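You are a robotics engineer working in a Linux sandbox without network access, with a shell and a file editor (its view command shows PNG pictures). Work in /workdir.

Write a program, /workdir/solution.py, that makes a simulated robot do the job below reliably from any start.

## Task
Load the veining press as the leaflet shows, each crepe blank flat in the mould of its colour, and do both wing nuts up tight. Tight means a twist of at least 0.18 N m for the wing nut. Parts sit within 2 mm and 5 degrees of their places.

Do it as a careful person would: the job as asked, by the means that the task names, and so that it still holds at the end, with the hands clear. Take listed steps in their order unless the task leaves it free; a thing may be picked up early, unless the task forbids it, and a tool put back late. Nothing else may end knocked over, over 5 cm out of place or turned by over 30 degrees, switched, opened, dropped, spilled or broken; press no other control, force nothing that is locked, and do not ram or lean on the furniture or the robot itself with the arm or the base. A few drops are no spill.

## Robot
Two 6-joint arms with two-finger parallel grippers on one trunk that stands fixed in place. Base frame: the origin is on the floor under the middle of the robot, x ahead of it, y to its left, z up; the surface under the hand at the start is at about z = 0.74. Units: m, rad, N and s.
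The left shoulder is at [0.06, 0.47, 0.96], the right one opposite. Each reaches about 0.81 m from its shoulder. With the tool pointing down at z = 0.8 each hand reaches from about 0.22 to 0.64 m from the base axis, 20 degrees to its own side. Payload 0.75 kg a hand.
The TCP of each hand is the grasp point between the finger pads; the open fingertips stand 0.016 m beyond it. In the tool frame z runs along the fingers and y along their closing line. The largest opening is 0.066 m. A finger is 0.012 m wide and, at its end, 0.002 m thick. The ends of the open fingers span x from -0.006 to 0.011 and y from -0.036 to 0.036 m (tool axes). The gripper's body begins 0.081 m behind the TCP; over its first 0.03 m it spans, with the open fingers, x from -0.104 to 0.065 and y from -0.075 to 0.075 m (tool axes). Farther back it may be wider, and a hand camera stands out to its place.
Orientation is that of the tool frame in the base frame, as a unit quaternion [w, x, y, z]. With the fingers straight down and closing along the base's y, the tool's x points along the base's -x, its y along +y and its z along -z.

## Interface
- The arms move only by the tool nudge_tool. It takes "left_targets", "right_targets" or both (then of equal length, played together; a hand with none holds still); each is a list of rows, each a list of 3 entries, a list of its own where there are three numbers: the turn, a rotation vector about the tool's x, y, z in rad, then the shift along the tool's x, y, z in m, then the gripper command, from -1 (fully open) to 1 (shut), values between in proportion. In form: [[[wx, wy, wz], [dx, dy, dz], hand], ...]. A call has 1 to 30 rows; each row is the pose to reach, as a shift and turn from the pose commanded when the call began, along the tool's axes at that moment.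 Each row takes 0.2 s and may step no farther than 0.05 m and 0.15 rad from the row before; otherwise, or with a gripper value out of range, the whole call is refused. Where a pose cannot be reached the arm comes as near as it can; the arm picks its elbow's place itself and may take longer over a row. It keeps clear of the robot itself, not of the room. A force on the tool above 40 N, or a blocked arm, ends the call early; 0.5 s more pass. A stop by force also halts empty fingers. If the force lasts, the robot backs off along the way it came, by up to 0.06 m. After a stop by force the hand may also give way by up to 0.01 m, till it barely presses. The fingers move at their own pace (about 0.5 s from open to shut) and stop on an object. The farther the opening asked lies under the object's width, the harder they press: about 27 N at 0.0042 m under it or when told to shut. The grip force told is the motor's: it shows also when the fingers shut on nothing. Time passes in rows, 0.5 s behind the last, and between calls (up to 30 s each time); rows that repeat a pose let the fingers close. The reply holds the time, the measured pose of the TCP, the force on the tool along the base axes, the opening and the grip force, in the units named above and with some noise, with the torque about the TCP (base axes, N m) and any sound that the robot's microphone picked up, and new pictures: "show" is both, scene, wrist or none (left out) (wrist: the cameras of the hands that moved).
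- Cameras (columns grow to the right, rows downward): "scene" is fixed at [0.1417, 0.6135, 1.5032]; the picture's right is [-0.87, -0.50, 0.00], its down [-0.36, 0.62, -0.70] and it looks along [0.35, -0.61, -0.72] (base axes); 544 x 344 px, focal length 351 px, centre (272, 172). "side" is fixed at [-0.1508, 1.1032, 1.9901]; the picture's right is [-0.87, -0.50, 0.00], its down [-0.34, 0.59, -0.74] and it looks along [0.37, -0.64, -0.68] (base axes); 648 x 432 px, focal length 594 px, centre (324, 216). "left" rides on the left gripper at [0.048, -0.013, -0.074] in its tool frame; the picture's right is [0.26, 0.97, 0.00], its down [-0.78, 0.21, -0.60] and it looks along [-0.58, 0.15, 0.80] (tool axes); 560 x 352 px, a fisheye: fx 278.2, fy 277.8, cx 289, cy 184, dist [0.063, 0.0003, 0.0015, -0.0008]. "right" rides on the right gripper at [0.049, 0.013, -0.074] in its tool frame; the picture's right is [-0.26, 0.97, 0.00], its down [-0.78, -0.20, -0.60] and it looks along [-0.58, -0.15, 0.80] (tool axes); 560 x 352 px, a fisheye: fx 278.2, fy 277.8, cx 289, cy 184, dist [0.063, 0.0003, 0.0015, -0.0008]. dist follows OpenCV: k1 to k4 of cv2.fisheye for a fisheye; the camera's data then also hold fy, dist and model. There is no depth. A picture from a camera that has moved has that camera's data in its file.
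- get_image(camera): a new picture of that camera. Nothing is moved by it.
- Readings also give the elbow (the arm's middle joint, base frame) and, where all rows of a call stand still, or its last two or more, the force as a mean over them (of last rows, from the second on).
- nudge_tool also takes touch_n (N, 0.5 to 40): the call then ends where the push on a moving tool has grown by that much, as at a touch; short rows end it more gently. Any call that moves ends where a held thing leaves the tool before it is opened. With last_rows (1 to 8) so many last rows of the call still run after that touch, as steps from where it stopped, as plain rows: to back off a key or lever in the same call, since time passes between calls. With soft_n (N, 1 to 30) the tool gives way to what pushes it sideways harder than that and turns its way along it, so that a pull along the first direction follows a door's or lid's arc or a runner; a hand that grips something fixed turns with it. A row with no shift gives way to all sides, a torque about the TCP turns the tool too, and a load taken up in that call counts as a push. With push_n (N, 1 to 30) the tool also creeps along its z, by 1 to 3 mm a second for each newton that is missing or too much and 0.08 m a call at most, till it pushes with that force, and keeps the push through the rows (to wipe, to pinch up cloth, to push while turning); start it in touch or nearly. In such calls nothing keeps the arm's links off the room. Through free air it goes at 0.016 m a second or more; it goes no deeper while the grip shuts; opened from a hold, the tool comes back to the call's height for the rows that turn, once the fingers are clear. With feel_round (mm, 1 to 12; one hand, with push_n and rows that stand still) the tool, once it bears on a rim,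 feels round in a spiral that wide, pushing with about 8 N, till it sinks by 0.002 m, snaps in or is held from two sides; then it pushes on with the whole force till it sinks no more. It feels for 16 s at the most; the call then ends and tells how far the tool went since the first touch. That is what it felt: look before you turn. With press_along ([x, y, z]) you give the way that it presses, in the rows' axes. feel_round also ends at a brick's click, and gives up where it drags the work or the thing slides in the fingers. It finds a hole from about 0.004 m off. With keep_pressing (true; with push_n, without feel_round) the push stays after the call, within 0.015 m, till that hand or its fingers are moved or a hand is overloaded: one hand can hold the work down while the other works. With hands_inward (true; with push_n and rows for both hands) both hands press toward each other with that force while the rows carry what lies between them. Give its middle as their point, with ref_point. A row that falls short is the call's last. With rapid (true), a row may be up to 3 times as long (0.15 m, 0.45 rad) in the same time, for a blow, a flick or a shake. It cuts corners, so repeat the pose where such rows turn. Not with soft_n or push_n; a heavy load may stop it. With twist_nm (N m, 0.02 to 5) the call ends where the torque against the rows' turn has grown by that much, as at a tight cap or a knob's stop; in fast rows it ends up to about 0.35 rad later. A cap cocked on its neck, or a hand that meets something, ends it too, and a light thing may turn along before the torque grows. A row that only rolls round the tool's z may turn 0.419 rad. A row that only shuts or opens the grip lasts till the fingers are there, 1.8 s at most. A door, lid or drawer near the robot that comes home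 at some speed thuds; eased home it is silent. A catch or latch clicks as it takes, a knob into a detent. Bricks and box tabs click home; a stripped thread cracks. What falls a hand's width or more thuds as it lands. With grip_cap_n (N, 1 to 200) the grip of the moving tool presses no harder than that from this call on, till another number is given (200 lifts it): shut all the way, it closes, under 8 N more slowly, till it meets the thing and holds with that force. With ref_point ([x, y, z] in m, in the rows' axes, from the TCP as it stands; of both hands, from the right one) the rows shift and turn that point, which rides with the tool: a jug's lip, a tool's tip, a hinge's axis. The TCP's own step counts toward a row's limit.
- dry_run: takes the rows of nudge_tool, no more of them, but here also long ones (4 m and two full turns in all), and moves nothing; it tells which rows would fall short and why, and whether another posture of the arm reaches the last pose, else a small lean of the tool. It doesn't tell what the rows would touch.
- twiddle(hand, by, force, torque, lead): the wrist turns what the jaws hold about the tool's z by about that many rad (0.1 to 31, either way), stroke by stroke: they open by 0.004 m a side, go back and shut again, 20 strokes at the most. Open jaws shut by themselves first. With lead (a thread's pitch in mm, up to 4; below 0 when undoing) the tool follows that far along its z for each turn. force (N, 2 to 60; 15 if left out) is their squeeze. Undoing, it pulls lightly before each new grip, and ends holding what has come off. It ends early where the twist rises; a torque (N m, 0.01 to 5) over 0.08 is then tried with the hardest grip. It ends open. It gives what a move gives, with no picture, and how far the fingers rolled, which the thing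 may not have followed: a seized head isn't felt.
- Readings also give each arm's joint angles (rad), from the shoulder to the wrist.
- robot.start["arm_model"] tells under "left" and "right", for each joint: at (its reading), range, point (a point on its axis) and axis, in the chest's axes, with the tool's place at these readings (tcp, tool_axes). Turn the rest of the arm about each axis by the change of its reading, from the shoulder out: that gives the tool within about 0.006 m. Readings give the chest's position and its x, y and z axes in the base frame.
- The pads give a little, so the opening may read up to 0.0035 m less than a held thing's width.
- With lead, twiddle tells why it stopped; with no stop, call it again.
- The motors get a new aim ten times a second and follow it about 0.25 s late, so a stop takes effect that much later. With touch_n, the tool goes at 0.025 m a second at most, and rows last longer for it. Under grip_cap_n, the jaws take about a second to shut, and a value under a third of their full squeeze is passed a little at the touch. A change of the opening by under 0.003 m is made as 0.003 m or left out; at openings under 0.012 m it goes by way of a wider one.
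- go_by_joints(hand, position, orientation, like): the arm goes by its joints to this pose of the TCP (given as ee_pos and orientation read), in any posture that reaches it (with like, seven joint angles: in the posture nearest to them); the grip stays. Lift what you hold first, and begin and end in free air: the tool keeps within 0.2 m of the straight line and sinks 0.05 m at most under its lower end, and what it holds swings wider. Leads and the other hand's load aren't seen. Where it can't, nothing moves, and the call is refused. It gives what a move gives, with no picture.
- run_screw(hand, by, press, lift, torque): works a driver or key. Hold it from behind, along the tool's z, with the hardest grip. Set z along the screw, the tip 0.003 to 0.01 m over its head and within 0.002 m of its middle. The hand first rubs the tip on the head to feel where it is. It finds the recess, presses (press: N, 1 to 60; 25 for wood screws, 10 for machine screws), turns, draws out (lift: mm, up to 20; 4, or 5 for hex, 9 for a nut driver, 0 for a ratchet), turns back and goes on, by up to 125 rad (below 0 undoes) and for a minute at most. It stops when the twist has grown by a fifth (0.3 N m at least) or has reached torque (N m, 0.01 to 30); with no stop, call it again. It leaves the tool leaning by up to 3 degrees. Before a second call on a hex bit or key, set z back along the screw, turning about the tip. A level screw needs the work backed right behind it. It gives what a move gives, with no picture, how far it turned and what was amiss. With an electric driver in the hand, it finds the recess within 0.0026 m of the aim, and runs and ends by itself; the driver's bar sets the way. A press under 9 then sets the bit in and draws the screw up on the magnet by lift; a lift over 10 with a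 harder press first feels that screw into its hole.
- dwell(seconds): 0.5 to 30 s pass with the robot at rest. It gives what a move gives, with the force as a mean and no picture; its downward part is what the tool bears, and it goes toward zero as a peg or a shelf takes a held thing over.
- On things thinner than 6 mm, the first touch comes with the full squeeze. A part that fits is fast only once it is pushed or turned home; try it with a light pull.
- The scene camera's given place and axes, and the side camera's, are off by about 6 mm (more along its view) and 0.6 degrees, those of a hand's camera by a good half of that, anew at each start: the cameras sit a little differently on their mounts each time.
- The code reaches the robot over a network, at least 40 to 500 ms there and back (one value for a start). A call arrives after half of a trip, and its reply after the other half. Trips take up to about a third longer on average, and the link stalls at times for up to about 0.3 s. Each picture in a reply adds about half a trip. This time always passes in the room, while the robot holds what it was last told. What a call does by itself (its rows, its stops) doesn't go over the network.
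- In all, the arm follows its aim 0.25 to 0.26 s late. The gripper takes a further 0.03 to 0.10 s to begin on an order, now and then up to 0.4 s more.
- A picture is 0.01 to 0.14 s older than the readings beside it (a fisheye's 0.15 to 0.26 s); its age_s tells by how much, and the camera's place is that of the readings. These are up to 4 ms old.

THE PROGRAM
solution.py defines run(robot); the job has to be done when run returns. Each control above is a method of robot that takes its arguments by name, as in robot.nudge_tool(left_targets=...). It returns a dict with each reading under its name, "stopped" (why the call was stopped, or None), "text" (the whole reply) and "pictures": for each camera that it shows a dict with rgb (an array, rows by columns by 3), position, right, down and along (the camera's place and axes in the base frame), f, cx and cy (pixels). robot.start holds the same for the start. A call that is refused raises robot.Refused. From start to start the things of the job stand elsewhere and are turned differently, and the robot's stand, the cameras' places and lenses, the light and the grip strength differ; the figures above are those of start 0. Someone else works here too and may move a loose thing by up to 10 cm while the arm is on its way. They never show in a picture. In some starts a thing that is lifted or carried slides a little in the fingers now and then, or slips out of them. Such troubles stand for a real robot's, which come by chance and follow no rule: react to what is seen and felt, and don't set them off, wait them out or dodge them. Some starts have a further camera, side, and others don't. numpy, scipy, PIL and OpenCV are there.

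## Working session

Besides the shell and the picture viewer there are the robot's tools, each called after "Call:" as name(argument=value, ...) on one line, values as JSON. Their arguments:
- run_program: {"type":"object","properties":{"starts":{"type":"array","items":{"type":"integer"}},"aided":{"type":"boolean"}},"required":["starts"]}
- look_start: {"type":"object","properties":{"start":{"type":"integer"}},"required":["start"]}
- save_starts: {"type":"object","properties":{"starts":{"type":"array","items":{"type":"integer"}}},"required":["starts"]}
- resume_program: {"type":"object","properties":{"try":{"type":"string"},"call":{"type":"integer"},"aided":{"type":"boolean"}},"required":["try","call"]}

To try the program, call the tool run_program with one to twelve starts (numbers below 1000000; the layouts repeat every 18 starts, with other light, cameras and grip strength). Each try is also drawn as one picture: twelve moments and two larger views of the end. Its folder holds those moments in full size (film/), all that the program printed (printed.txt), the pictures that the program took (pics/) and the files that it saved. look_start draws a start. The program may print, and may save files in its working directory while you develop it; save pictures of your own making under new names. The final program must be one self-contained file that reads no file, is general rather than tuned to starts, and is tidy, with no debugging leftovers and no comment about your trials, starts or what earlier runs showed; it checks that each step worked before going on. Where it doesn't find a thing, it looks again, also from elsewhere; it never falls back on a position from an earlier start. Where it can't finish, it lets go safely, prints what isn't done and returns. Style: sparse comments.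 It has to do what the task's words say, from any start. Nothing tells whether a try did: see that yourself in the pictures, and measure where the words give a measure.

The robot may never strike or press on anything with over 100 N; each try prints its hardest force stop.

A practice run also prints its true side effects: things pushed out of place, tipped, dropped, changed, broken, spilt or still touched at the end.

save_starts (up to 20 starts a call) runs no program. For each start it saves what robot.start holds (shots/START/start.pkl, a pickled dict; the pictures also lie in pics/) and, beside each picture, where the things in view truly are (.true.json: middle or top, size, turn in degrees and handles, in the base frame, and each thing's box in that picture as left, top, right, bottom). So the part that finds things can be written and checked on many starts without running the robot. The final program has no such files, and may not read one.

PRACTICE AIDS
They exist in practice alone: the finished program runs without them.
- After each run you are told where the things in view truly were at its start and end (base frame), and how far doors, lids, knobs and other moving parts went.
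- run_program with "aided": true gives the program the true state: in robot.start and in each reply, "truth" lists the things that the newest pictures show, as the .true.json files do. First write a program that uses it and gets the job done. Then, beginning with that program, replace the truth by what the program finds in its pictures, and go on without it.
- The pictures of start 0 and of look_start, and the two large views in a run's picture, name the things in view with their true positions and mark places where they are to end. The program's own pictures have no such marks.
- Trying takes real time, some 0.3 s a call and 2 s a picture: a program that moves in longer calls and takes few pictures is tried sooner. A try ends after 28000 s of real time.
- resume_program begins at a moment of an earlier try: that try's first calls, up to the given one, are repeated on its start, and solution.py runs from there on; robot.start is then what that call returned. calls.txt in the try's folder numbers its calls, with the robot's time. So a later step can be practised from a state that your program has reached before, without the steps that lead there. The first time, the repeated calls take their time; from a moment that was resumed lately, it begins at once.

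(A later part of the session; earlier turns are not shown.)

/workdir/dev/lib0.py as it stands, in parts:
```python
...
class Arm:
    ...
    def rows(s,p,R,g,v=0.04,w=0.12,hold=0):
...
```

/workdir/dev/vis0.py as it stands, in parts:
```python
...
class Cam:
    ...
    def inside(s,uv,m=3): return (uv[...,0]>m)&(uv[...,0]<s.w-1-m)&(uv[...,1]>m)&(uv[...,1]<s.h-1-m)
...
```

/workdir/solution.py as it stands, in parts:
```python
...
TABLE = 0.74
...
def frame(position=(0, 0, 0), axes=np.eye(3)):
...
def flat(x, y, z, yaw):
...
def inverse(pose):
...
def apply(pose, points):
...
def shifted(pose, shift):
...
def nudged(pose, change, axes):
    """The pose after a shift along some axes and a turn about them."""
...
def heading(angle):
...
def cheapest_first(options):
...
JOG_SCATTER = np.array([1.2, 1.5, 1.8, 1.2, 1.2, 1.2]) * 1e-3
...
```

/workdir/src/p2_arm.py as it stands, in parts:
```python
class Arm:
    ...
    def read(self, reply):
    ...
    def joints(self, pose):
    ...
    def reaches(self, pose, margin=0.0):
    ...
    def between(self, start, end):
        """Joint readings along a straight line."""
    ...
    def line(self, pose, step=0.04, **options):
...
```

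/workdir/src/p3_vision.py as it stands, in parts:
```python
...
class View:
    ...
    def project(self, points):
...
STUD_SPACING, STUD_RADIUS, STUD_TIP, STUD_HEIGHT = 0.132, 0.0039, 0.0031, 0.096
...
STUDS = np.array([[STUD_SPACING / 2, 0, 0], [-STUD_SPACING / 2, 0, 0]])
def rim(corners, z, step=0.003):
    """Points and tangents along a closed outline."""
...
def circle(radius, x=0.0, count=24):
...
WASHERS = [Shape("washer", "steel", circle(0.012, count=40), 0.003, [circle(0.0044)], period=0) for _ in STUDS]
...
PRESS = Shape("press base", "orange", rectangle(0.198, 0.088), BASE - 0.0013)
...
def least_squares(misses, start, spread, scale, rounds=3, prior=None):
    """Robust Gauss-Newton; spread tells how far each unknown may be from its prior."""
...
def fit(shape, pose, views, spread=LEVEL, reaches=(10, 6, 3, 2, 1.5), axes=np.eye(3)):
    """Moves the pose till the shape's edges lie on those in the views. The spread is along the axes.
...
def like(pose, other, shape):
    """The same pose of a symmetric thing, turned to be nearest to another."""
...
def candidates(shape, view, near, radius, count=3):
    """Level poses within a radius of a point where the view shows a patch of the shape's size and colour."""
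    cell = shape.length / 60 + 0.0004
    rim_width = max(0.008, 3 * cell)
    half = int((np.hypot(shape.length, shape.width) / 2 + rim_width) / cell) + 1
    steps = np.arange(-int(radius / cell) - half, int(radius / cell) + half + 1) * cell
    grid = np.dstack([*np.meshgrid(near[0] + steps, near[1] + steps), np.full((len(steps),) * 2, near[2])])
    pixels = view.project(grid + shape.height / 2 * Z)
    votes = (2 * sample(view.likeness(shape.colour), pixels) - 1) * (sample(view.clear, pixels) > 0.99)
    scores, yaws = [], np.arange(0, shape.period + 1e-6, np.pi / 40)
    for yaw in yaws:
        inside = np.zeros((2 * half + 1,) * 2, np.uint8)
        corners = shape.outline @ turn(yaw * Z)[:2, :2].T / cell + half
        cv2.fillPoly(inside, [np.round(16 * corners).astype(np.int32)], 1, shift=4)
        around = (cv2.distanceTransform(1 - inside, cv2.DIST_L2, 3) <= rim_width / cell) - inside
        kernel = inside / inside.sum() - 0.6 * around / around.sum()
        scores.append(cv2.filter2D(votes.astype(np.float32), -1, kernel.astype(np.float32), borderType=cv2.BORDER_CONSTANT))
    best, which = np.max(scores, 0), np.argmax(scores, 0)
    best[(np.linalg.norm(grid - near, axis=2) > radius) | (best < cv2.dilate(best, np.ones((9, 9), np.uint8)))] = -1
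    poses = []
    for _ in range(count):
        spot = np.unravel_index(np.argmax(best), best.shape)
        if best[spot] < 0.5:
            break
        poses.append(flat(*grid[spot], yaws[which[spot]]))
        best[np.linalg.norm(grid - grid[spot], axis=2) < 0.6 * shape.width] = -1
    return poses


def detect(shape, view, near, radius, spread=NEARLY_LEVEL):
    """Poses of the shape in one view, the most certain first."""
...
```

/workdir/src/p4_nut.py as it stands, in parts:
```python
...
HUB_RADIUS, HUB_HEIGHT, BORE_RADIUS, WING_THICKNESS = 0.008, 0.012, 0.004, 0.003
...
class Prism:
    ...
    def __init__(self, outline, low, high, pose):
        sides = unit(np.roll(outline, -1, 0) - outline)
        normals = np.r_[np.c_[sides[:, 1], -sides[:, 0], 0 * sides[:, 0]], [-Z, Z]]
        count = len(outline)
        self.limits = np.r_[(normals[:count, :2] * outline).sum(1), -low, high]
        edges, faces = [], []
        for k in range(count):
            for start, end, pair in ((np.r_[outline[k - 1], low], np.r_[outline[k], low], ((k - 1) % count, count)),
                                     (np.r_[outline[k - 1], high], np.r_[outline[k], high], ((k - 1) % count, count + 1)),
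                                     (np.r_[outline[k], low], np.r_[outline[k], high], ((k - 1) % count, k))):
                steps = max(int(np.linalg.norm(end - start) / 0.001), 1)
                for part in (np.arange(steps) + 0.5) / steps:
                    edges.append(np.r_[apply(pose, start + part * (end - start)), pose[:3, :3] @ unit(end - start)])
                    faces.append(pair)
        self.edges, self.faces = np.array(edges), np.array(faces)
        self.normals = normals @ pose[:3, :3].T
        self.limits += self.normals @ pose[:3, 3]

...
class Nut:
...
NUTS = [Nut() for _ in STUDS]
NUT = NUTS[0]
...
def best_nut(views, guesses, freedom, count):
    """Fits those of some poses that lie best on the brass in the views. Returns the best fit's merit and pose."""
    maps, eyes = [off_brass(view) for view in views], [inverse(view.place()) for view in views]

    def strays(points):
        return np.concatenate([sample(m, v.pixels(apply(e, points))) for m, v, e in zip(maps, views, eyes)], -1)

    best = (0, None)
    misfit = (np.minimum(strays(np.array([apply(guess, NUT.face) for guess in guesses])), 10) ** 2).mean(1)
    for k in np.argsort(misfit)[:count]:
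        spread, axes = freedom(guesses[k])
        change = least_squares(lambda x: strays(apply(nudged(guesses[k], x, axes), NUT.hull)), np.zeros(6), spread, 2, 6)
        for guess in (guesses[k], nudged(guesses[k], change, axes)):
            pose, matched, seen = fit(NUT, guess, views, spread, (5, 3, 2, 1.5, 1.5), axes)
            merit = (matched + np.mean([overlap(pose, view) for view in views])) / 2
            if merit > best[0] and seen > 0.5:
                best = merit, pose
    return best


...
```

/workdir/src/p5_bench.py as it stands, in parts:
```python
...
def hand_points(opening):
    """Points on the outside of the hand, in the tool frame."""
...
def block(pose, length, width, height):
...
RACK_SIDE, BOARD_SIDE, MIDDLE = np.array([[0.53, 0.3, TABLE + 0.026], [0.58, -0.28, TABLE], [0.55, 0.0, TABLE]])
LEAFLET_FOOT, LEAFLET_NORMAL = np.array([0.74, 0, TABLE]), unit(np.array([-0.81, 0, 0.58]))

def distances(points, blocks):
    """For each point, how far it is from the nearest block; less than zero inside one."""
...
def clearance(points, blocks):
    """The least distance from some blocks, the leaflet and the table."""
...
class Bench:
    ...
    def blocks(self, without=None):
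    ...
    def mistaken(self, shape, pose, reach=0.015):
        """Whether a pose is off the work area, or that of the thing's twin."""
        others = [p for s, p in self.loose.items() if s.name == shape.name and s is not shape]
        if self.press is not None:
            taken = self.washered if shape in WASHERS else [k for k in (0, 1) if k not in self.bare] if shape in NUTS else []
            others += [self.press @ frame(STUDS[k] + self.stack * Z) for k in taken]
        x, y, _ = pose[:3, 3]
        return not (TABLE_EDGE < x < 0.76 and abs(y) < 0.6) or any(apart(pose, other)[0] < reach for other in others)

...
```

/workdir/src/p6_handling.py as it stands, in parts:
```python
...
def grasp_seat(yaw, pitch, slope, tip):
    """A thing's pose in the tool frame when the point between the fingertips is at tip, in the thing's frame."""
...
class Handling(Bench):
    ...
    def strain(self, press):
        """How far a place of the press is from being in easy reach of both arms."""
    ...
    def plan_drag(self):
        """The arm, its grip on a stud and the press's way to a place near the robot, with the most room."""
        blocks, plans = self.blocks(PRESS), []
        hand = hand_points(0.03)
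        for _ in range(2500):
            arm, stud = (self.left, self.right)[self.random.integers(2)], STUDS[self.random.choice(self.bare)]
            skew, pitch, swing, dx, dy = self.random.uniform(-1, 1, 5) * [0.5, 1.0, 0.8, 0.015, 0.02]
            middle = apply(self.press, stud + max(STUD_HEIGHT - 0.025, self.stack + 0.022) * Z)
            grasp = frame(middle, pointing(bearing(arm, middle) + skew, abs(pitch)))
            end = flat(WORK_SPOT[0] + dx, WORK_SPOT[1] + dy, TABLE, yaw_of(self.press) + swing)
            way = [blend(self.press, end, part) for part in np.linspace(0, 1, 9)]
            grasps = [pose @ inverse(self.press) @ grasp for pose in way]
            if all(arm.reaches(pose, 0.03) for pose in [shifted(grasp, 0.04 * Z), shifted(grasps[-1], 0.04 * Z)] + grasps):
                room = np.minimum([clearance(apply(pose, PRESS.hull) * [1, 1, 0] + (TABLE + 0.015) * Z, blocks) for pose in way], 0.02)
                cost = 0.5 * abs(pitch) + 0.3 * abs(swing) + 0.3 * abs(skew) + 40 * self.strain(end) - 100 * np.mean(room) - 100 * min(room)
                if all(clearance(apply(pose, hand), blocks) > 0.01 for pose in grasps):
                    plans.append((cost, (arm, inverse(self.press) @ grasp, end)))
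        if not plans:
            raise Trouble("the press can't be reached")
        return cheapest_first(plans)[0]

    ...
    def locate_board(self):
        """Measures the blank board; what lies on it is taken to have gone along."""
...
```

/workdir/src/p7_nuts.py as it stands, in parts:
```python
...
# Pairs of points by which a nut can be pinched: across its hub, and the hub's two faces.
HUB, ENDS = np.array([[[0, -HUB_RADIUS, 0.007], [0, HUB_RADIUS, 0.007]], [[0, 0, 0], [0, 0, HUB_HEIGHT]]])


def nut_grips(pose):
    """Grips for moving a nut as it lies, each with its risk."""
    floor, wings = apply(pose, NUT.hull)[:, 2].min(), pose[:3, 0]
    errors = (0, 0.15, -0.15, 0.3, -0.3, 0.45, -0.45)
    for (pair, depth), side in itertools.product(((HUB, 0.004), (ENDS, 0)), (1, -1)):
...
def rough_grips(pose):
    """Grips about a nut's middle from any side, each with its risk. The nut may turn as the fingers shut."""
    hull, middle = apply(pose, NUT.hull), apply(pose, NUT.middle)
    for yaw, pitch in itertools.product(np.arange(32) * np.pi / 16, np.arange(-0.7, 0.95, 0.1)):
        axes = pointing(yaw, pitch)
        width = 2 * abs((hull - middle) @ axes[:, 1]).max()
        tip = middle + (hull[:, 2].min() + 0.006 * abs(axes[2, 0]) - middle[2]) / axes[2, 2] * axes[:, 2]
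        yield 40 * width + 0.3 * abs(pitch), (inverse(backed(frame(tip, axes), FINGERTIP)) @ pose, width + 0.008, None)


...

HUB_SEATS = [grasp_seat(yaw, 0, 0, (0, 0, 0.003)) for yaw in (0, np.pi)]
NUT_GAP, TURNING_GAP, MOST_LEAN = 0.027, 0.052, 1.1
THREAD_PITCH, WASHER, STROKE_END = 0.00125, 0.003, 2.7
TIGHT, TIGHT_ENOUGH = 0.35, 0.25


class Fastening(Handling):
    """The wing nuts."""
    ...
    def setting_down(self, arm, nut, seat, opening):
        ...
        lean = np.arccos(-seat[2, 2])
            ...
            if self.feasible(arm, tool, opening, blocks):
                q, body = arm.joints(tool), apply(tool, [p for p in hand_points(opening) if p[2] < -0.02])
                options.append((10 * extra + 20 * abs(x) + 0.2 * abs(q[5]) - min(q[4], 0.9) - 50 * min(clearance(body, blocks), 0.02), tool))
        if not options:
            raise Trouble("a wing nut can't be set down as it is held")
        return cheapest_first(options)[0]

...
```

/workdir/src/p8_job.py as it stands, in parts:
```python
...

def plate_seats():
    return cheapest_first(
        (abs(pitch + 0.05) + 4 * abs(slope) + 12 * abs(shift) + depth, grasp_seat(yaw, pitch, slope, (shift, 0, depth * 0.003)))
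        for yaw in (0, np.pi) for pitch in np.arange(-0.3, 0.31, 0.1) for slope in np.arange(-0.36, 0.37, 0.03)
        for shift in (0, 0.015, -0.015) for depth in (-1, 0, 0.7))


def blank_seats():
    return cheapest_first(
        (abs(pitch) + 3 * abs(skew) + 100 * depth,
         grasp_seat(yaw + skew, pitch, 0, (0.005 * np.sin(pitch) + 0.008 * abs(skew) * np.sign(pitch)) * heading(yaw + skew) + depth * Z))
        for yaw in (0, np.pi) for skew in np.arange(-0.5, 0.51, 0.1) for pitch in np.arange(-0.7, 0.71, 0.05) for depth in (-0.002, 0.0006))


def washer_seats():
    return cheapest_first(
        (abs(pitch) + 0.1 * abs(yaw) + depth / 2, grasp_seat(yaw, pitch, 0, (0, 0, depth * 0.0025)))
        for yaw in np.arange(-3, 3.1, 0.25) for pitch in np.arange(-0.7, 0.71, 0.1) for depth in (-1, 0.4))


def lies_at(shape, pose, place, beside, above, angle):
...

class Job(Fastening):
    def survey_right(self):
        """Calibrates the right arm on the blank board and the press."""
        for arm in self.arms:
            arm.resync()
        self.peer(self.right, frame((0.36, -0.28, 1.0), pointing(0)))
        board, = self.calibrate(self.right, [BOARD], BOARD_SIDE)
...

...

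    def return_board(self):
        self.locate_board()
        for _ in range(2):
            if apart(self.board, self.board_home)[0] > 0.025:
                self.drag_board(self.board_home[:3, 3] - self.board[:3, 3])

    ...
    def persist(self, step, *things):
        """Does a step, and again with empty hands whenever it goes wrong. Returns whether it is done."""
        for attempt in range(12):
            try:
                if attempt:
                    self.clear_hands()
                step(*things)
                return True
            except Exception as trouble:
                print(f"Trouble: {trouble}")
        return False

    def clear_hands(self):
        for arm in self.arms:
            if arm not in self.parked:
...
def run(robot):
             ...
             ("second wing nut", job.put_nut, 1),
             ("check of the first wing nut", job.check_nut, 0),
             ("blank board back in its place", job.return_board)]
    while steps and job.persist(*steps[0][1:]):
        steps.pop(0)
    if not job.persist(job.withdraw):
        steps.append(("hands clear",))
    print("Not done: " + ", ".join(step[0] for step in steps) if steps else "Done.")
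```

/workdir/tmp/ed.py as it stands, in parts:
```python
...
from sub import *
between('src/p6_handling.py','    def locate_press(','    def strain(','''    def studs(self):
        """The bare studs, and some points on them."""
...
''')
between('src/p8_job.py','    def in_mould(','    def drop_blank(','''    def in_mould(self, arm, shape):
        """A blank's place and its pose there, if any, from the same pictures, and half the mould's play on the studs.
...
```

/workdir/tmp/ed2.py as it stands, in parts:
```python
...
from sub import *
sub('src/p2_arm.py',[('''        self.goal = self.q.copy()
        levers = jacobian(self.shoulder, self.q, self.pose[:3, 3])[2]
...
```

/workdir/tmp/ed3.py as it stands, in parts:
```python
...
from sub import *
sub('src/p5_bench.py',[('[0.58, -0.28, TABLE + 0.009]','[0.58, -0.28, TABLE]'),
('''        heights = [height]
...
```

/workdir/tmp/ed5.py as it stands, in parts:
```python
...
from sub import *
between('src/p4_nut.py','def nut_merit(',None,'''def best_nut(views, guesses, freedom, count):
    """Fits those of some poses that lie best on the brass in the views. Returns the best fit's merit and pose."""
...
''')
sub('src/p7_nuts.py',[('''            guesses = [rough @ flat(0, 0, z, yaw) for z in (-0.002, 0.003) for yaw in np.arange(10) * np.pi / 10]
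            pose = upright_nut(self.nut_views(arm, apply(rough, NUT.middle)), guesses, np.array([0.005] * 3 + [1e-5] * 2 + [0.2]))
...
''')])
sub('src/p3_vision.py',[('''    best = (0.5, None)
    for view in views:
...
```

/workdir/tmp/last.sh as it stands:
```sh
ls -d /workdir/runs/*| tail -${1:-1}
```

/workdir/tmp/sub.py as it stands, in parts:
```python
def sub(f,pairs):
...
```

Call:
resume_program(try="070_start33", call=908)

```text
start 33: the program ran to its end; ended at 2638 s after 283 calls; force stops 0; side effects: none; picture: runs/071_start33/film.png
truly, at the start (base frame, m): veining press base middle [0.572, 0.102, 0.788], turned 16.0 degrees; leaf mould middle [0.56, 0.353, 0.773], turned -71.0 degrees; wired leaf blank middle [0.685, -0.195, 0.767], turned -87.0 degrees; petal mould middle [0.417, 0.302, 0.773], turned -71.0 degrees; wired petal blank middle [0.62, -0.198, 0.767], turned -87.0 degrees; cover mould middle [0.632, 0.378, 0.773], turned -71.0 degrees; pressure plate middle [0.489, 0.328, 0.773], turned -71.0 degrees; thick washer middle [0.483, -0.145, 0.767], turned -87.0 degrees; thick washer middle [0.488, -0.265, 0.767], turned -87.0 degrees; wing nut middle [0.538, -0.315, 0.752], turned -166.0 degrees; wing nut middle [0.539, -0.238, 0.766], turned -163.0 degrees; blank board middle [0.585, -0.2, 0.755], turned -87.0 degrees
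truly, at the end (base frame, m): veining press base middle [0.306, -0.017, 0.788], turned -19.0 degrees; leaf mould middle [0.305, -0.017, 0.769], turned 161.0 degrees; wired leaf blank middle [0.306, -0.017, 0.773], turned -19.0 degrees; petal mould middle [0.306, -0.018, 0.783], turned 161.0 degrees; wired petal blank middle [0.306, -0.018, 0.787], turned -19.0 degrees; cover mould middle [0.305, -0.017, 0.797], turned 161.0 degrees; pressure plate middle [0.305, -0.018, 0.811], turned 161.0 degrees; thick washer middle [0.243, 0.003, 0.819], turned 75.0 degrees; thick washer middle [0.368, -0.039, 0.819], turned 59.0 degrees; wing nut middle [0.368, -0.039, 0.831], turned -8.0 degrees; wing nut middle [0.243, 0.004, 0.831], turned -10.0 degrees; mould board middle [0.525, 0.34, 0.753], turned -71.0 degrees; blue linen napkin middle [0.527, -0.51, 0.76], its own corners [[0.514, -0.512, 0.741], [0.455, -0.566, 0.741], [0.544, -0.542, 0.787], [0.643, -0.487, 0.741]], 16% lying open; blank board middle [0.582, -0.196, 0.755], turned -93.0 degrees; yellow t-shirt middle [0.568, 0.668, 0.775], its own corners (two of the hem, then the upper outer ends) [[0.628, 0.693, 0.741], [0.578, 0.646, 0.741], [0.464, 0.68, 0.742], [0.544, 0.708, 0.741]], the middle of its top edge [0.553, 0.689, 0.817], 17% lying open
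```

```bash
cd /workdir; cat $(sh tmp/last.sh)/dbg.txt | grep -v ' hold ' | cut -c1-150 | head -50
```

```text
2080 #11 measure right wing nut -> None
2104 #20 measure right wing nut -> (542.5 -357.6 739.8 yaw -11.2 tilt 0.0 roll -0)
2104 #20 find right wing nut -> (542.5 -357.6 739.8 yaw -11.2 tilt 0.0 roll -0)
2121 #24 measure right blank board -> (505.2 -241.1 740.0 yaw -94.4 tilt 0.0 roll 0)
2140 #35 drag right -> (6.8 21.6 -1.9 yaw -0.0 tilt 0.2 roll 0)
2152 #40 measure right blank board -> (510.1 -220.3 740.0 yaw -96.4 tilt 0.0 roll 0)
2167 #46 measure right wing nut -> (542.5 -357.6 740.0 yaw -10.9 tilt 0.0 roll -0)
2167 #46 pick right wing nut at (542.5 -357.6 740.0 yaw -10.9 tilt 0.0 roll 0) toolz [ 0.  0. -1.] tooly [0.19 0.98 0.  ] seat [ 0.  0. 19.]
2190 #55    held wing nut m 0.59 moved [-0.91  1.07 -0.    0.   -0.    0.35]
2190 #55    picked open 14.8 vs plan [ 0.09 -0.33  0.36  0.29  0.41  0.24]
2202 #60    held wing nut m 0.58 moved [-0.06 -0.1  -0.   -0.   -0.01  0.12]
2202 #60 locate_press right (307.1 -13.4 740.0 yaw 159.3 tilt 0.0 roll 0) moved [ 1.11  4.76 -0.  ] strain -0.017
2223 #69    hover miss 0.24
2259 #86 nut_on_stud right -> (369.3 -37.0 826.8 yaw -101.6 tilt 0.0 roll 0)
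2463 #194   STOP right stopped in row 10 (right hand): the torque grew by the amount asked; the commanded pose is now the measured one
2471 #199 run_down right -> True
2488 #206 nut_on_stud right -> (368.8 -37.9 820.7 yaw -179.9 tilt 0.0 roll 0)
2524 #229 tighten True [0.16, 0.13, 0.06, 0.01, 0.08, 0.22, 0.26, 0.3, 0.42] idle 0.05
2524 #229 == put_nut_1 OK
2543 #236 nut_on_stud right -> (243.9 4.8 820.9 yaw 173.0 tilt 0.0 roll 0)
2582 #259 tighten True [0.16, 0.09, 0.08, 0.04, -0.04, 0.22, 0.32, 0.44] idle 0.05
2582 #259 == check_nut_0 OK
2596 #264 measure right blank board -> (510.0 -220.3 740.0 yaw -96.4 tilt 0.0 roll 0)
2617 #273 drag right -> (81.8 16.0 -5.8 yaw 0.2 tilt 0.6 roll 0)
2628 #278 measure right blank board -> (582.6 -194.9 740.0 yaw -92.5 tilt 0.0 roll 0)
2628 #278 == return_board OK
2632 #281 recover right -> None
2638 #283 == withdraw OK
2638 #283 cpu 39 MB 182
```

```bash
cd /workdir; for f in src/p*.py; do awk -v f=$(basename $f) 'length>120{print substr(f,1,2)":"FNR": "$0}' $f; done
```

```text
p2:121:             speeds = np.minimum(step, np.minimum(0.012 * np.arange(1, count + 1), 0.003 * np.arange(count, 0, -1) ** 1.6))
p2:144:                 step = np.linalg.solve((rows * chosen).T @ (rows * chosen) + 1e-5 * np.eye(6), (rows * chosen).T @ wanted)
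p3:325:         scores.append(cv2.filter2D(votes.astype(np.float32), -1, kernel.astype(np.float32), borderType=cv2.BORDER_CONSTANT))
p3:345:             pose, matched, seen = fit(shape, shifted(guess, 0.5 * max(shape.height, 0.004) * shift), [view], spread, (8, 5, 3, 2, 1.5))
p3:362:     guesses = [like(pose, rough, shape) for view in views for pose in detect(shape, view, rough[:3, 3], 0.03, spread)[:2]]
p3:399:     """Calibrates from views of things, given as (shape, rough pose). Returns their poses, or None if they don't agree."""
p4:18:                                      (np.r_[outline[k - 1], high], np.r_[outline[k], high], ((k - 1) % count, count + 1)),
p4:52:         inner = [apply(pose, np.c_[WING.mean(0) + share * (WING - WING.mean(0)), np.zeros(6)]) for pose in wings for share in (0.4, 0.8)]
p4:53:         self.face = np.vstack(inner + [np.c_[circle(0.0068, count=8), np.full(8, z)] for z in (0.001, HUB_HEIGHT - 0.001)])
p4:63:             bore, outer = (rim(circle(radius, count=32), HUB_HEIGHT * (eye[2] > 0)) for radius in (BORE_RADIUS, HUB_RADIUS))
p4:96:             sized = max(stats[k, 2:4]) * scale < 0.06 and depth[patch].max() * scale > 0.0035 and stats[k, 4] * scale ** 2 > 1e-4
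p4:108:         spot = np.linalg.solve(across.sum(0) + 0.05 * np.eye(3), np.einsum("kij,kj->i", across, eyes[near]) + 0.05 * points[best])
p4:120:         cv2.fillConvexPoly(drawn, cv2.convexHull(np.round(16 * view.project(apply(pose, lump))).astype(np.int32)), 1, shift=4)
p4:121:     inner, around = cv2.erode(drawn, np.ones((3, 3), np.uint8)) * view.clear, (cv2.dilate(drawn, np.ones((21, 21), np.uint8)) - drawn)
p4:136:         change = least_squares(lambda x: strays(apply(nudged(guesses[k], x, axes), NUT.hull)), np.zeros(6), spread, 2, 6)
p4:157:     fits = [fit(NUT, shifted(rough, (x, y, 0)), [view], spread * [1, 1, 0.01, 1, 1, 1], (6, 4, 3, 2, 1.5), axes) for x, y in shifts]
p5:10:     camera = [(0.048 + 0.78 * up, y, -0.074 + 0.6 * up) for up in (-0.016, 0, 0.016) for y in np.linspace(-0.03, 0.03, 7)]
p5:29: FIXTURES = ([block(flat(0, 0, TABLE, 0), 0.37, 2.0, 0.105)] + [block(flat(0.06, y, TABLE, 0), 0.2, 0.2, 0.3) for y in (0.47, -0.47)]
p5:48:     return min((points[:, 2] - TABLE).min(), ((points - LEAFLET_FOOT) @ LEAFLET_NORMAL).min(), distances(points, blocks).min())
p5:66:             blocks += [block(self.press @ frame(stud), *((0.012, 0.012, STUD_HEIGHT) if k in self.bare else (0.04, 0.04, 0.109)))
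p5:141:                 hidden = (distances(lines.reshape(-1, 3), blocks[:len(blocks) - len(self.loose)]) < 0).reshape(len(lines), -1).any(0)
p5:207:         spots = [near[:2], near[:2]] + [(x, y * arm.sign) for x, y in ((0.55, 0.3), (0.58, 0.05), (0.35, 0.0), (0.33, 0.3), (0.55, 0.48))] * 2
p5:230:             taken = self.washered if shape in WASHERS else [k for k in (0, 1) if k not in self.bare] if shape in NUTS else []
p6:86:             if all(arm.reaches(pose, 0.03) for pose in [shifted(grasp, 0.04 * Z), shifted(grasps[-1], 0.04 * Z)] + grasps):
p6:87:                 room = np.minimum([clearance(apply(pose, PRESS.hull) * [1, 1, 0] + (TABLE + 0.015) * Z, blocks) for pose in way], 0.02)
p6:88:                 cost = 0.5 * abs(pitch) + 0.3 * abs(swing) + 0.3 * abs(skew) + 40 * self.strain(end) - 100 * np.mean(room) - 100 * min(room)
p7:15:         for skew, slant, pitch in itertools.product(errors[:5], errors, np.arange(-0.7, 0.95, 0.1) if abs(line[2]) < 0.72 else []):
p7:20:             risk = 3 * abs(skew) + 2 * abs(slant) + 0.5 * abs(pitch) + abs(wings @ axes[:, 2]) + abs(line[2]) + 200 * shallow
p7:54:         """The tool's pose that stands a held nut on the pressure plate, or leaves it so little tipped that it drops upright."""
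p7:65:                 options.append((10 * extra + 20 * abs(x) + 0.2 * abs(q[5]) - min(q[4], 0.9) - 50 * min(clearance(body, blocks), 0.02), tool))
p8:8:         (abs(pitch + 0.05) + 4 * abs(slope) + 12 * abs(shift) + depth, grasp_seat(yaw, pitch, slope, (shift, 0, depth * 0.003)))
p8:16:          grasp_seat(yaw + skew, pitch, 0, (0.005 * np.sin(pitch) + 0.008 * abs(skew) * np.sign(pitch)) * heading(yaw + skew) + depth * Z))
p8:17:         for yaw in (0, np.pi) for skew in np.arange(-0.5, 0.51, 0.1) for pitch in np.arange(-0.7, 0.71, 0.05) for depth in (-0.002, 0.0006))
p8:47:         """Finds the offsets of the two waists, which only show as a disagreement about the press, and notes the parts."""
p8:209:             if all(lies_at(shape, pose, shifted(place, off), 0.0011 + 0.0001 * attempt, 0.002, 0.05) for off in (play, -play)):
```

```bash
cd /workdir; cp -r src tmp/src_before_tidy; python3 - <<'E'
import sys,re;sys.path.insert(0,'tmp')
from sub import *
sub('src/p2_arm.py',[
("            speeds = np.minimum(step, np.minimum(0.012 * np.arange(1, count + 1), 0.003 * np.arange(count, 0, -1) ** 1.6))\n",
"            rows = np.arange(1, count + 1)\n            speeds = np.minimum(step, np.minimum(0.012 * rows, 0.003 * rows[::-1] ** 1.6))\n"),
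("""                step = np.linalg.solve((rows * chosen).T @ (rows * chosen) + 1e-5 * np.eye(6), (rows * chosen).T @ wanted)
                options.append((np.sum((rows @ step - wanted) ** 2) + np.sum((rows * chosen * JOG_SCATTER) ** 2), step))
""","""                used = rows * chosen
                step = np.linalg.solve(used.T @ used + 1e-5 * np.eye(6), used.T @ wanted)
                options.append((np.sum((rows @ step - wanted) ** 2) + np.sum((used * JOG_SCATTER) ** 2), step))
""")])
sub('src/p3_vision.py',[
("""        kernel = inside / inside.sum() - 0.6 * around / around.sum()
        scores.append(cv2.filter2D(votes.astype(np.float32), -1, kernel.astype(np.float32), borderType=cv2.BORDER_CONSTANT))
""","""        kernel = (inside / inside.sum() - 0.6 * around / around.sum()).astype(np.float32)
        scores.append(cv2.filter2D(votes.astype(np.float32), -1, kernel, borderType=cv2.BORDER_CONSTANT))
"""),
("            pose, matched, seen = fit(shape, shifted(guess, 0.5 * max(shape.height, 0.004) * shift), [view], spread, (8, 5, 3, 2, 1.5))\n",
"            start = shifted(guess, 0.5 * max(shape.height, 0.004) * shift)\n            pose, matched, seen = fit(shape, start, [view], spread, (8, 5, 3, 2, 1.5))\n"),
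("    guesses = [like(pose, rough, shape) for view in views for pose in detect(","    guesses = [like(pose, rough, shape) for view in views\n               for pose in detect("),
("Returns their poses, or None if they don't agree.","Returns their poses; None if they disagree.")])
sub('src/p4_nut.py',[
("""            for start, end, pair in ((np.r_[outline[k - 1], low], np.r_[outline[k], low], ((k - 1) % count, count)),
                                     (np.r_[outline[k - 1], high], np.r_[outline[k], high], ((k - 1) % count, count + 1)),
                                     (np.r_[outline[k], low], np.r_[outline[k], high], ((k - 1) % count, k))):
""","""            last = (k - 1) % count
            for start, end, pair in ((np.r_[outline[last], low], np.r_[outline[k], low], (last, count)),
                                     (np.r_[outline[last], high], np.r_[outline[k], high], (last, count + 1)),
                                     (np.r_[outline[k], low], np.r_[outline[k], high], (last, k))):
"""),
("np.zeros(6)]) for pose in wings for share in (0.4, 0.8)]\n","np.zeros(6)])\n                 for pose in wings for share in (0.4, 0.8)]\n"),
("        self.face = np.vstack(inner + [np.c_[circle(0.0068, count=8), np.full(8, z)] for z in (0.001, HUB_HEIGHT - 0.001)])\n",
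"        rings = [np.c_[circle(0.0068, count=8), np.full(8, z)] for z in (0.001, HUB_HEIGHT - 0.001)]\n        self.face = np.vstack(inner + rings)\n"),
("(rim(circle(radius, count=32), HUB_HEIGHT * (eye[2] > 0)) for radius in (BORE_RADIUS, HUB_RADIUS))","(rim(circle(r, count=32), HUB_HEIGHT * (eye[2] > 0)) for r in (BORE_RADIUS, HUB_RADIUS))"),
("            sized = max(stats[k, 2:4]) * scale < 0.06 and depth[patch].max() * scale > 0.0035 and stats[k, 4] * scale ** 2 > 1e-4\n",
"            span, core, area = max(stats[k, 2:4]) * scale, depth[patch].max() * scale, stats[k, 4] * scale ** 2\n            sized = span < 0.06 and core > 0.0035 and area > 1e-4\n"),
("""        spot = np.linalg.solve(across.sum(0) + 0.05 * np.eye(3), np.einsum("kij,kj->i", across, eyes[near]) + 0.05 * points[best])
""","""        pull = np.einsum("kij,kj->i", across, eyes[near]) + 0.05 * points[best]
        spot = np.linalg.solve(across.sum(0) + 0.05 * np.eye(3), pull)
"""),
("        cv2.fillConvexPoly(drawn, cv2.convexHull(np.round(16 * view.project(apply(pose, lump))).astype(np.int32)), 1, shift=4)\n",
"        corners = np.round(16 * view.project(apply(pose, lump))).astype(np.int32)\n        cv2.fillConvexPoly(drawn, cv2.convexHull(corners), 1, shift=4)\n"),
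("    inner, around = cv2.erode(drawn, np.ones((3, 3), np.uint8)) * view.clear, (cv2.dilate(drawn, np.ones((21, 21), np.uint8)) - drawn)\n",
"    inner = cv2.erode(drawn, np.ones((3, 3), np.uint8)) * view.clear\n    around = cv2.dilate(drawn, np.ones((21, 21), np.uint8)) - drawn\n"),
("""    for k in np.argsort(misfit)[:count]:
        spread, axes = freedom(guesses[k])
        change = least_squares(lambda x: strays(apply(nudged(guesses[k], x, axes), NUT.hull)), np.zeros(6), spread, 2, 6)
        for guess in (guesses[k], nudged(guesses[k], change, axes)):
""","""    for start in [guesses[k] for k in np.argsort(misfit)[:count]]:
        spread, axes = freedom(start)
        change = least_squares(lambda x: strays(apply(nudged(start, x, axes), NUT.hull)), np.zeros(6), spread, 2, 6)
        for guess in (start, nudged(start, change, axes)):
"""),
("(6, 4, 3, 2, 1.5), axes) for x, y in shifts]","(6, 4, 3, 2, 1.5), axes)\n            for x, y in shifts]")])
sub('src/p5_bench.py',[
("-0.074 + 0.6 * up) for up in (-0.016","-0.074 + 0.6 * up)\n              for up in (-0.016"),
("FIXTURES = ([block(flat(0, 0, TABLE, 0), 0.37, 2.0, 0.105)] + [block","# The robot's own beam and shoulders, and the walls at its sides.\nFIXTURES = ([block(flat(0, 0, TABLE, 0), 0.37, 2.0, 0.105)]\n            + [block"),
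("    return min((points[:, 2] - TABLE).min(), ((points - LEAFLET_FOOT) @ LEAFLET_NORMAL).min(), distances(points, blocks).min())\n",
"    return np.min([points[:, 2] - TABLE, (points - LEAFLET_FOOT) @ LEAFLET_NORMAL, distances(points, blocks)])\n"),
("""            blocks += [block(self.press @ frame(stud), *((0.012, 0.012, STUD_HEIGHT) if k in self.bare else (0.04, 0.04, 0.109)))
                       for k, stud in enumerate(STUDS)]
""","""            for k, stud in enumerate(STUDS):
                size = (0.012, 0.012, STUD_HEIGHT) if k in self.bare else (0.04, 0.04, 0.109)
                blocks.append(block(self.press @ frame(stud), *size))
"""),
("""                hidden = (distances(lines.reshape(-1, 3), blocks[:len(blocks) - len(self.loose)]) < 0).reshape(len(lines), -1).any(0)
                found.append((share - hidden.mean(), pose))
""","""                hidden = distances(lines.reshape(-1, 3), blocks[:len(blocks) - len(self.loose)]) < 0
                found.append((share - hidden.reshape(len(lines), -1).any(0).mean(), pose))
"""),
("""        spots = [near[:2], near[:2]] + [(x, y * arm.sign) for x, y in ((0.55, 0.3), (0.58, 0.05), (0.35, 0.0), (0.33, 0.3), (0.55, 0.48))] * 2
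        for x, y in spots:
""","""        for x, y in 2 * [near[:2]] + 2 * list(SURVEY_SPOTS * [1, arm.sign]):
"""),
("LEAFLET_FOOT, LEAFLET_NORMAL =","SURVEY_SPOTS = np.array([[0.55, 0.3], [0.58, 0.05], [0.35, 0.0], [0.33, 0.3], [0.55, 0.48]])\nLEAFLET_FOOT, LEAFLET_NORMAL ="),
("""        if self.press is not None:
            taken = self.washered if shape in WASHERS else [k for k in (0, 1) if k not in self.bare] if shape in NUTS else []
""","""        if shape in WASHERS + NUTS:
            taken = self.washered if shape in WASHERS else {0, 1} - set(self.bare)
""")])
sub('src/p6_handling.py',[
("""            if all(arm.reaches(pose, 0.03) for pose in [shifted(grasp, 0.04 * Z), shifted(grasps[-1], 0.04 * Z)] + grasps):
                room = np.minimum([clearance(apply(pose, PRESS.hull) * [1, 1, 0] + (TABLE + 0.015) * Z, blocks) for pose in way], 0.02)
                cost = 0.5 * abs(pitch) + 0.3 * abs(swing) + 0.3 * abs(skew) + 40 * self.strain(end) - 100 * np.mean(room) - 100 * min(room)
                if all(clearance(apply(pose, hand), blocks) > 0.01 for pose in grasps):
                    plans.append((cost, (arm, inverse(self.press) @ grasp, end)))
""","""            if (all(arm.reaches(pose, 0.03) for pose in [shifted(grasps[k], 0.04 * Z) for k in (0, -1)] + grasps)
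                    and all(clearance(apply(pose, hand), blocks) > 0.01 for pose in grasps)):
                room = np.minimum([clearance(apply(pose, outline), blocks) for pose in way], 0.02)
                cost = 0.5 * abs(pitch) + 0.3 * abs(swing) + 0.3 * abs(skew) + 40 * self.strain(end)
                plans.append((cost - 100 * (room.mean() + room.min()), (arm, inverse(self.press) @ grasp, end)))
"""),
("        hand = hand_points(0.03)\n","        hand, outline = hand_points(0.03), PRESS.hull * [1, 1, 0] + 0.015 * Z\n")])
sub('src/p7_nuts.py',[
("        for skew, slant, pitch in itertools.product(errors[:5], errors, np.arange(-0.7, 0.95, 0.1) if abs(line[2]) < 0.72 else []):",
"        for skew, slant, pitch in itertools.product(errors[:5], errors, PITCHES if abs(line[2]) < 0.72 else []):"),
("np.arange(32) * np.pi / 16, np.arange(-0.7, 0.95, 0.1)):","np.arange(32) * np.pi / 16, PITCHES):"),
("""            risk = 3 * abs(skew) + 2 * abs(slant) + 0.5 * abs(pitch) + abs(wings @ axes[:, 2]) + abs(line[2]) + 200 * shallow
            if shallow < 0.005:
                yield risk,""","""            risk = 3 * abs(skew) + 2 * abs(slant) + 0.5 * abs(pitch) + abs(wings @ axes[:, 2]) + abs(line[2])
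            if shallow < 0.005:
                yield risk + 200 * shallow,"""),
('''"""The tool's pose that stands a held nut on the pressure plate, or leaves it so little tipped that it drops upright."""''',
'''"""The tool's pose that stands a held nut on the pressure plate, or leaves it tipped as little as can be."""'''),
("""                q, body = arm.joints(tool), apply(tool, [p for p in hand_points(opening) if p[2] < -0.02])
                options.append((10 * extra + 20 * abs(x) + 0.2 * abs(q[5]) - min(q[4], 0.9) - 50 * min(clearance(body, blocks), 0.02), tool))
""","""                q, body = arm.joints(tool), apply(tool, [p for p in hand_points(opening) if p[2] < -0.02])
                ease = min(q[4], 0.9) - 0.2 * abs(q[5]) + 50 * min(clearance(body, blocks), 0.02)
                options.append((10 * extra + 20 * abs(x) - ease, tool))
"""),
("""HUB_SEATS = [grasp_seat(yaw, 0, 0, (0, 0, 0.003)) for yaw in (0, np.pi)]
NUT_GAP, TURNING_GAP, MOST_LEAN = 0.027, 0.052, 1.1
THREAD_PITCH, WASHER, STROKE_END = 0.00125, 0.003, 2.7
TIGHT, TIGHT_ENOUGH = 0.35, 0.25


""",""),
("""[0, 0, HUB_HEIGHT]]])
""","""[0, 0, HUB_HEIGHT]]])
HUB_SEATS = [grasp_seat(yaw, 0, 0, (0, 0, 0.003)) for yaw in (0, np.pi)]
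PITCHES = np.arange(-0.7, 0.95, 0.1)
NUT_GAP, TURNING_GAP, MOST_LEAN = 0.027, 0.052, 1.1
THREAD_PITCH, WASHER, STROKE_END = 0.00125, 0.003, 2.7
TIGHT, TIGHT_ENOUGH = 0.35, 0.25
""")])
between('src/p8_job.py','def plate_seats():','def washer_seats','''def plate_seats():
    options = itertools.product((0, np.pi), np.arange(-0.3, 0.31, 0.1), np.arange(-0.36, 0.37, 0.03),
                                (0, 0.015, -0.015), (-1, 0, 0.7))
    return cheapest_first((abs(pitch + 0.05) + 4 * abs(slope) + 12 * abs(shift) + depth,
                           grasp_seat(yaw, pitch, slope, (shift, 0, depth * 0.003)))
                          for yaw, pitch, slope, shift, depth in options)


def blank_seats():
    def seat(yaw, skew, pitch, depth):
        ahead = 0.005 * np.sin(pitch) + 0.008 * abs(skew) * np.sign(pitch)
        return grasp_seat(yaw + skew, pitch, 0, ahead * heading(yaw + skew) + depth * Z)

    options = itertools.product((0, np.pi), np.arange(-0.5, 0.51, 0.1), np.arange(-0.7, 0.71, 0.05), (-0.002, 0.0006))
    return cheapest_first((abs(pitch) + 3 * abs(skew) + 100 * depth, seat(yaw, skew, pitch, depth))
                          for yaw, skew, pitch, depth in options)


''')
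sub('src/p8_job.py',[
("Finds the offsets of the two waists, which only show as a disagreement about the press, and notes the parts.","Finds the waists' offsets, which only show as a disagreement about the press, and notes the parts."),
("""            if all(lies_at(shape, pose, shifted(place, off), 0.0011 + 0.0001 * attempt, 0.002, 0.05) for off in (play, -play)):
""","""            beside = 0.0011 + 0.0001 * attempt
            if all(lies_at(shape, pose, shifted(place, off), beside, 0.002, 0.05) for off in (play, -play)):
"""),
("""    def return_board(self):
        self.locate_board()
""","""    def return_board(self):
        if self.board_home is None:
            return
        self.locate_board()
"""),
("""             ("check of the first wing nut", job.check_nut, 0),
             ("blank board back in its place", job.return_board)]
    while steps and job.persist(*steps[0][1:]):
        steps.pop(0)
    if not job.persist(job.withdraw):
        steps.append(("hands clear",))
""","""             ("check of the first wing nut", job.check_nut, 0)]
    while steps and job.persist(*steps[0][1:]):
        steps.pop(0)
    for step in (("blank board back in its place", job.return_board), ("hands clear", job.withdraw)):
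        if not job.persist(step[1]):
            steps.append(step)
"""),
('''        """Does a step, and again with empty hands whenever it goes wrong. Returns whether it is done."""
        for attempt in range(12):
            try:
                if attempt:
                    self.clear_hands()
                step(*things)
                return True
            except Exception as trouble:
                print(f"Trouble: {trouble}")
        return False
''','''        """Does a step, and again with empty hands whenever it goes wrong. Returns whether it is done."""
        for _ in range(12):
            try:
                if self.troubled:
                    self.clear_hands()
                step(*things)
                self.troubled = False
                return True
            except Exception as trouble:
                print(f"Trouble: {trouble}")
                self.troubled = True
        return False
'''),
("class Job(Fastening):\n",'class Job(Fastening):\n    """The steps of the job."""\n\n    troubled = False\n\n')])
for f,a in(('src/p7_nuts.py','\n# ---'),('src/p8_job.py','\n# ---')): pass
E
./build.sh; awk 'length>120' solution.py; python3 - <<'E'
import re
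s=open('/workdir/solution.py').read()
for m in re.finditer(r'(\n+)(# -{20,} .*)(\n+)',s): print(len(m[1]),m[2][65:],len(m[3]))
print('triple',s.count('\n\n\n\n'), [s[m.end():m.end()+30] for m in re.finditer(r'\n\n\n +',s)])
E
grep -n "FIXTURES\|CLUTTER" solution.py
```

```text
3 - geometry 2
3 - arm model 2
3 - pictures 2
3 - shapes 2
3 - finding and measuring 2
3 - wing nuts 2
2 - getting about 2
3 - handling 2
4 - standing the nuts up and doing them up 2
2 - the job 2
triple 1 []
1032:FIXTURES = ([block(flat(0, 0, TABLE, 0), 0.37, 2.0, 0.105)]
1036:CLUTTER = [block(flat(0.6, y, TABLE, 0), 0.36, 0.3, 0.075) for y in (0.62, -0.62)]
1068:        blocks = list(FIXTURES)
1133:        middle, blocks, outside = points.mean(0), CLUTTER + self.blocks(), self.outside(arm)
```

View /workdir/start0/pics/000_side.png

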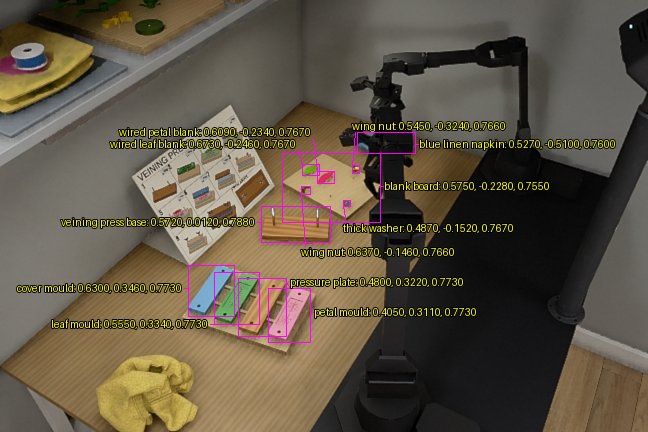

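```bash
cd /workdir; ls src dev | head -80; wc -l src/* solution.py; cat build.sh
```

```text
dev:
dbg.py
e1.py
e10.py
e11.py
e12.py
e12b.py
e13.py
e14.py
e15.py
e16.py
e17.py
e18.py
e19.py
e2.py
e20.py
e21.py
e22.py
e23.py
e24.py
e25.py
e26.py
e27.py
e28.py
e29.py
e3.py
e30.py
e31.py
e32.py
e33.py
e34.py
e35.py
e36.py
e37.py
e38.py
e39.py
e4.py
e40.py
e41.py
e42.py
e5.py
e6.py
e7.py
e8.py
e9.py
full.py
kin.py
lib0.py
setup.py
state.py
vis0.py

src:
p1_base.py
p2_arm.py
p3_vision.py
p4_nut.py
p5_bench.py
p6_handling.py
p7_nuts.py
p8_job.py
   177 src/p1_base.py
   200 src/p2_arm.py
   428 src/p3_vision.py
   196 src/p4_nut.py
   285 src/p5_bench.py
   343 src/p6_handling.py
   228 src/p7_nuts.py
   283 src/p8_job.py
  2140 solution.py
  4280 total
#!/bin/sh
cd /workdir; cat src/p[1-8]*.py "$@" > solution.py; python3 -m py_compile solution.py
```

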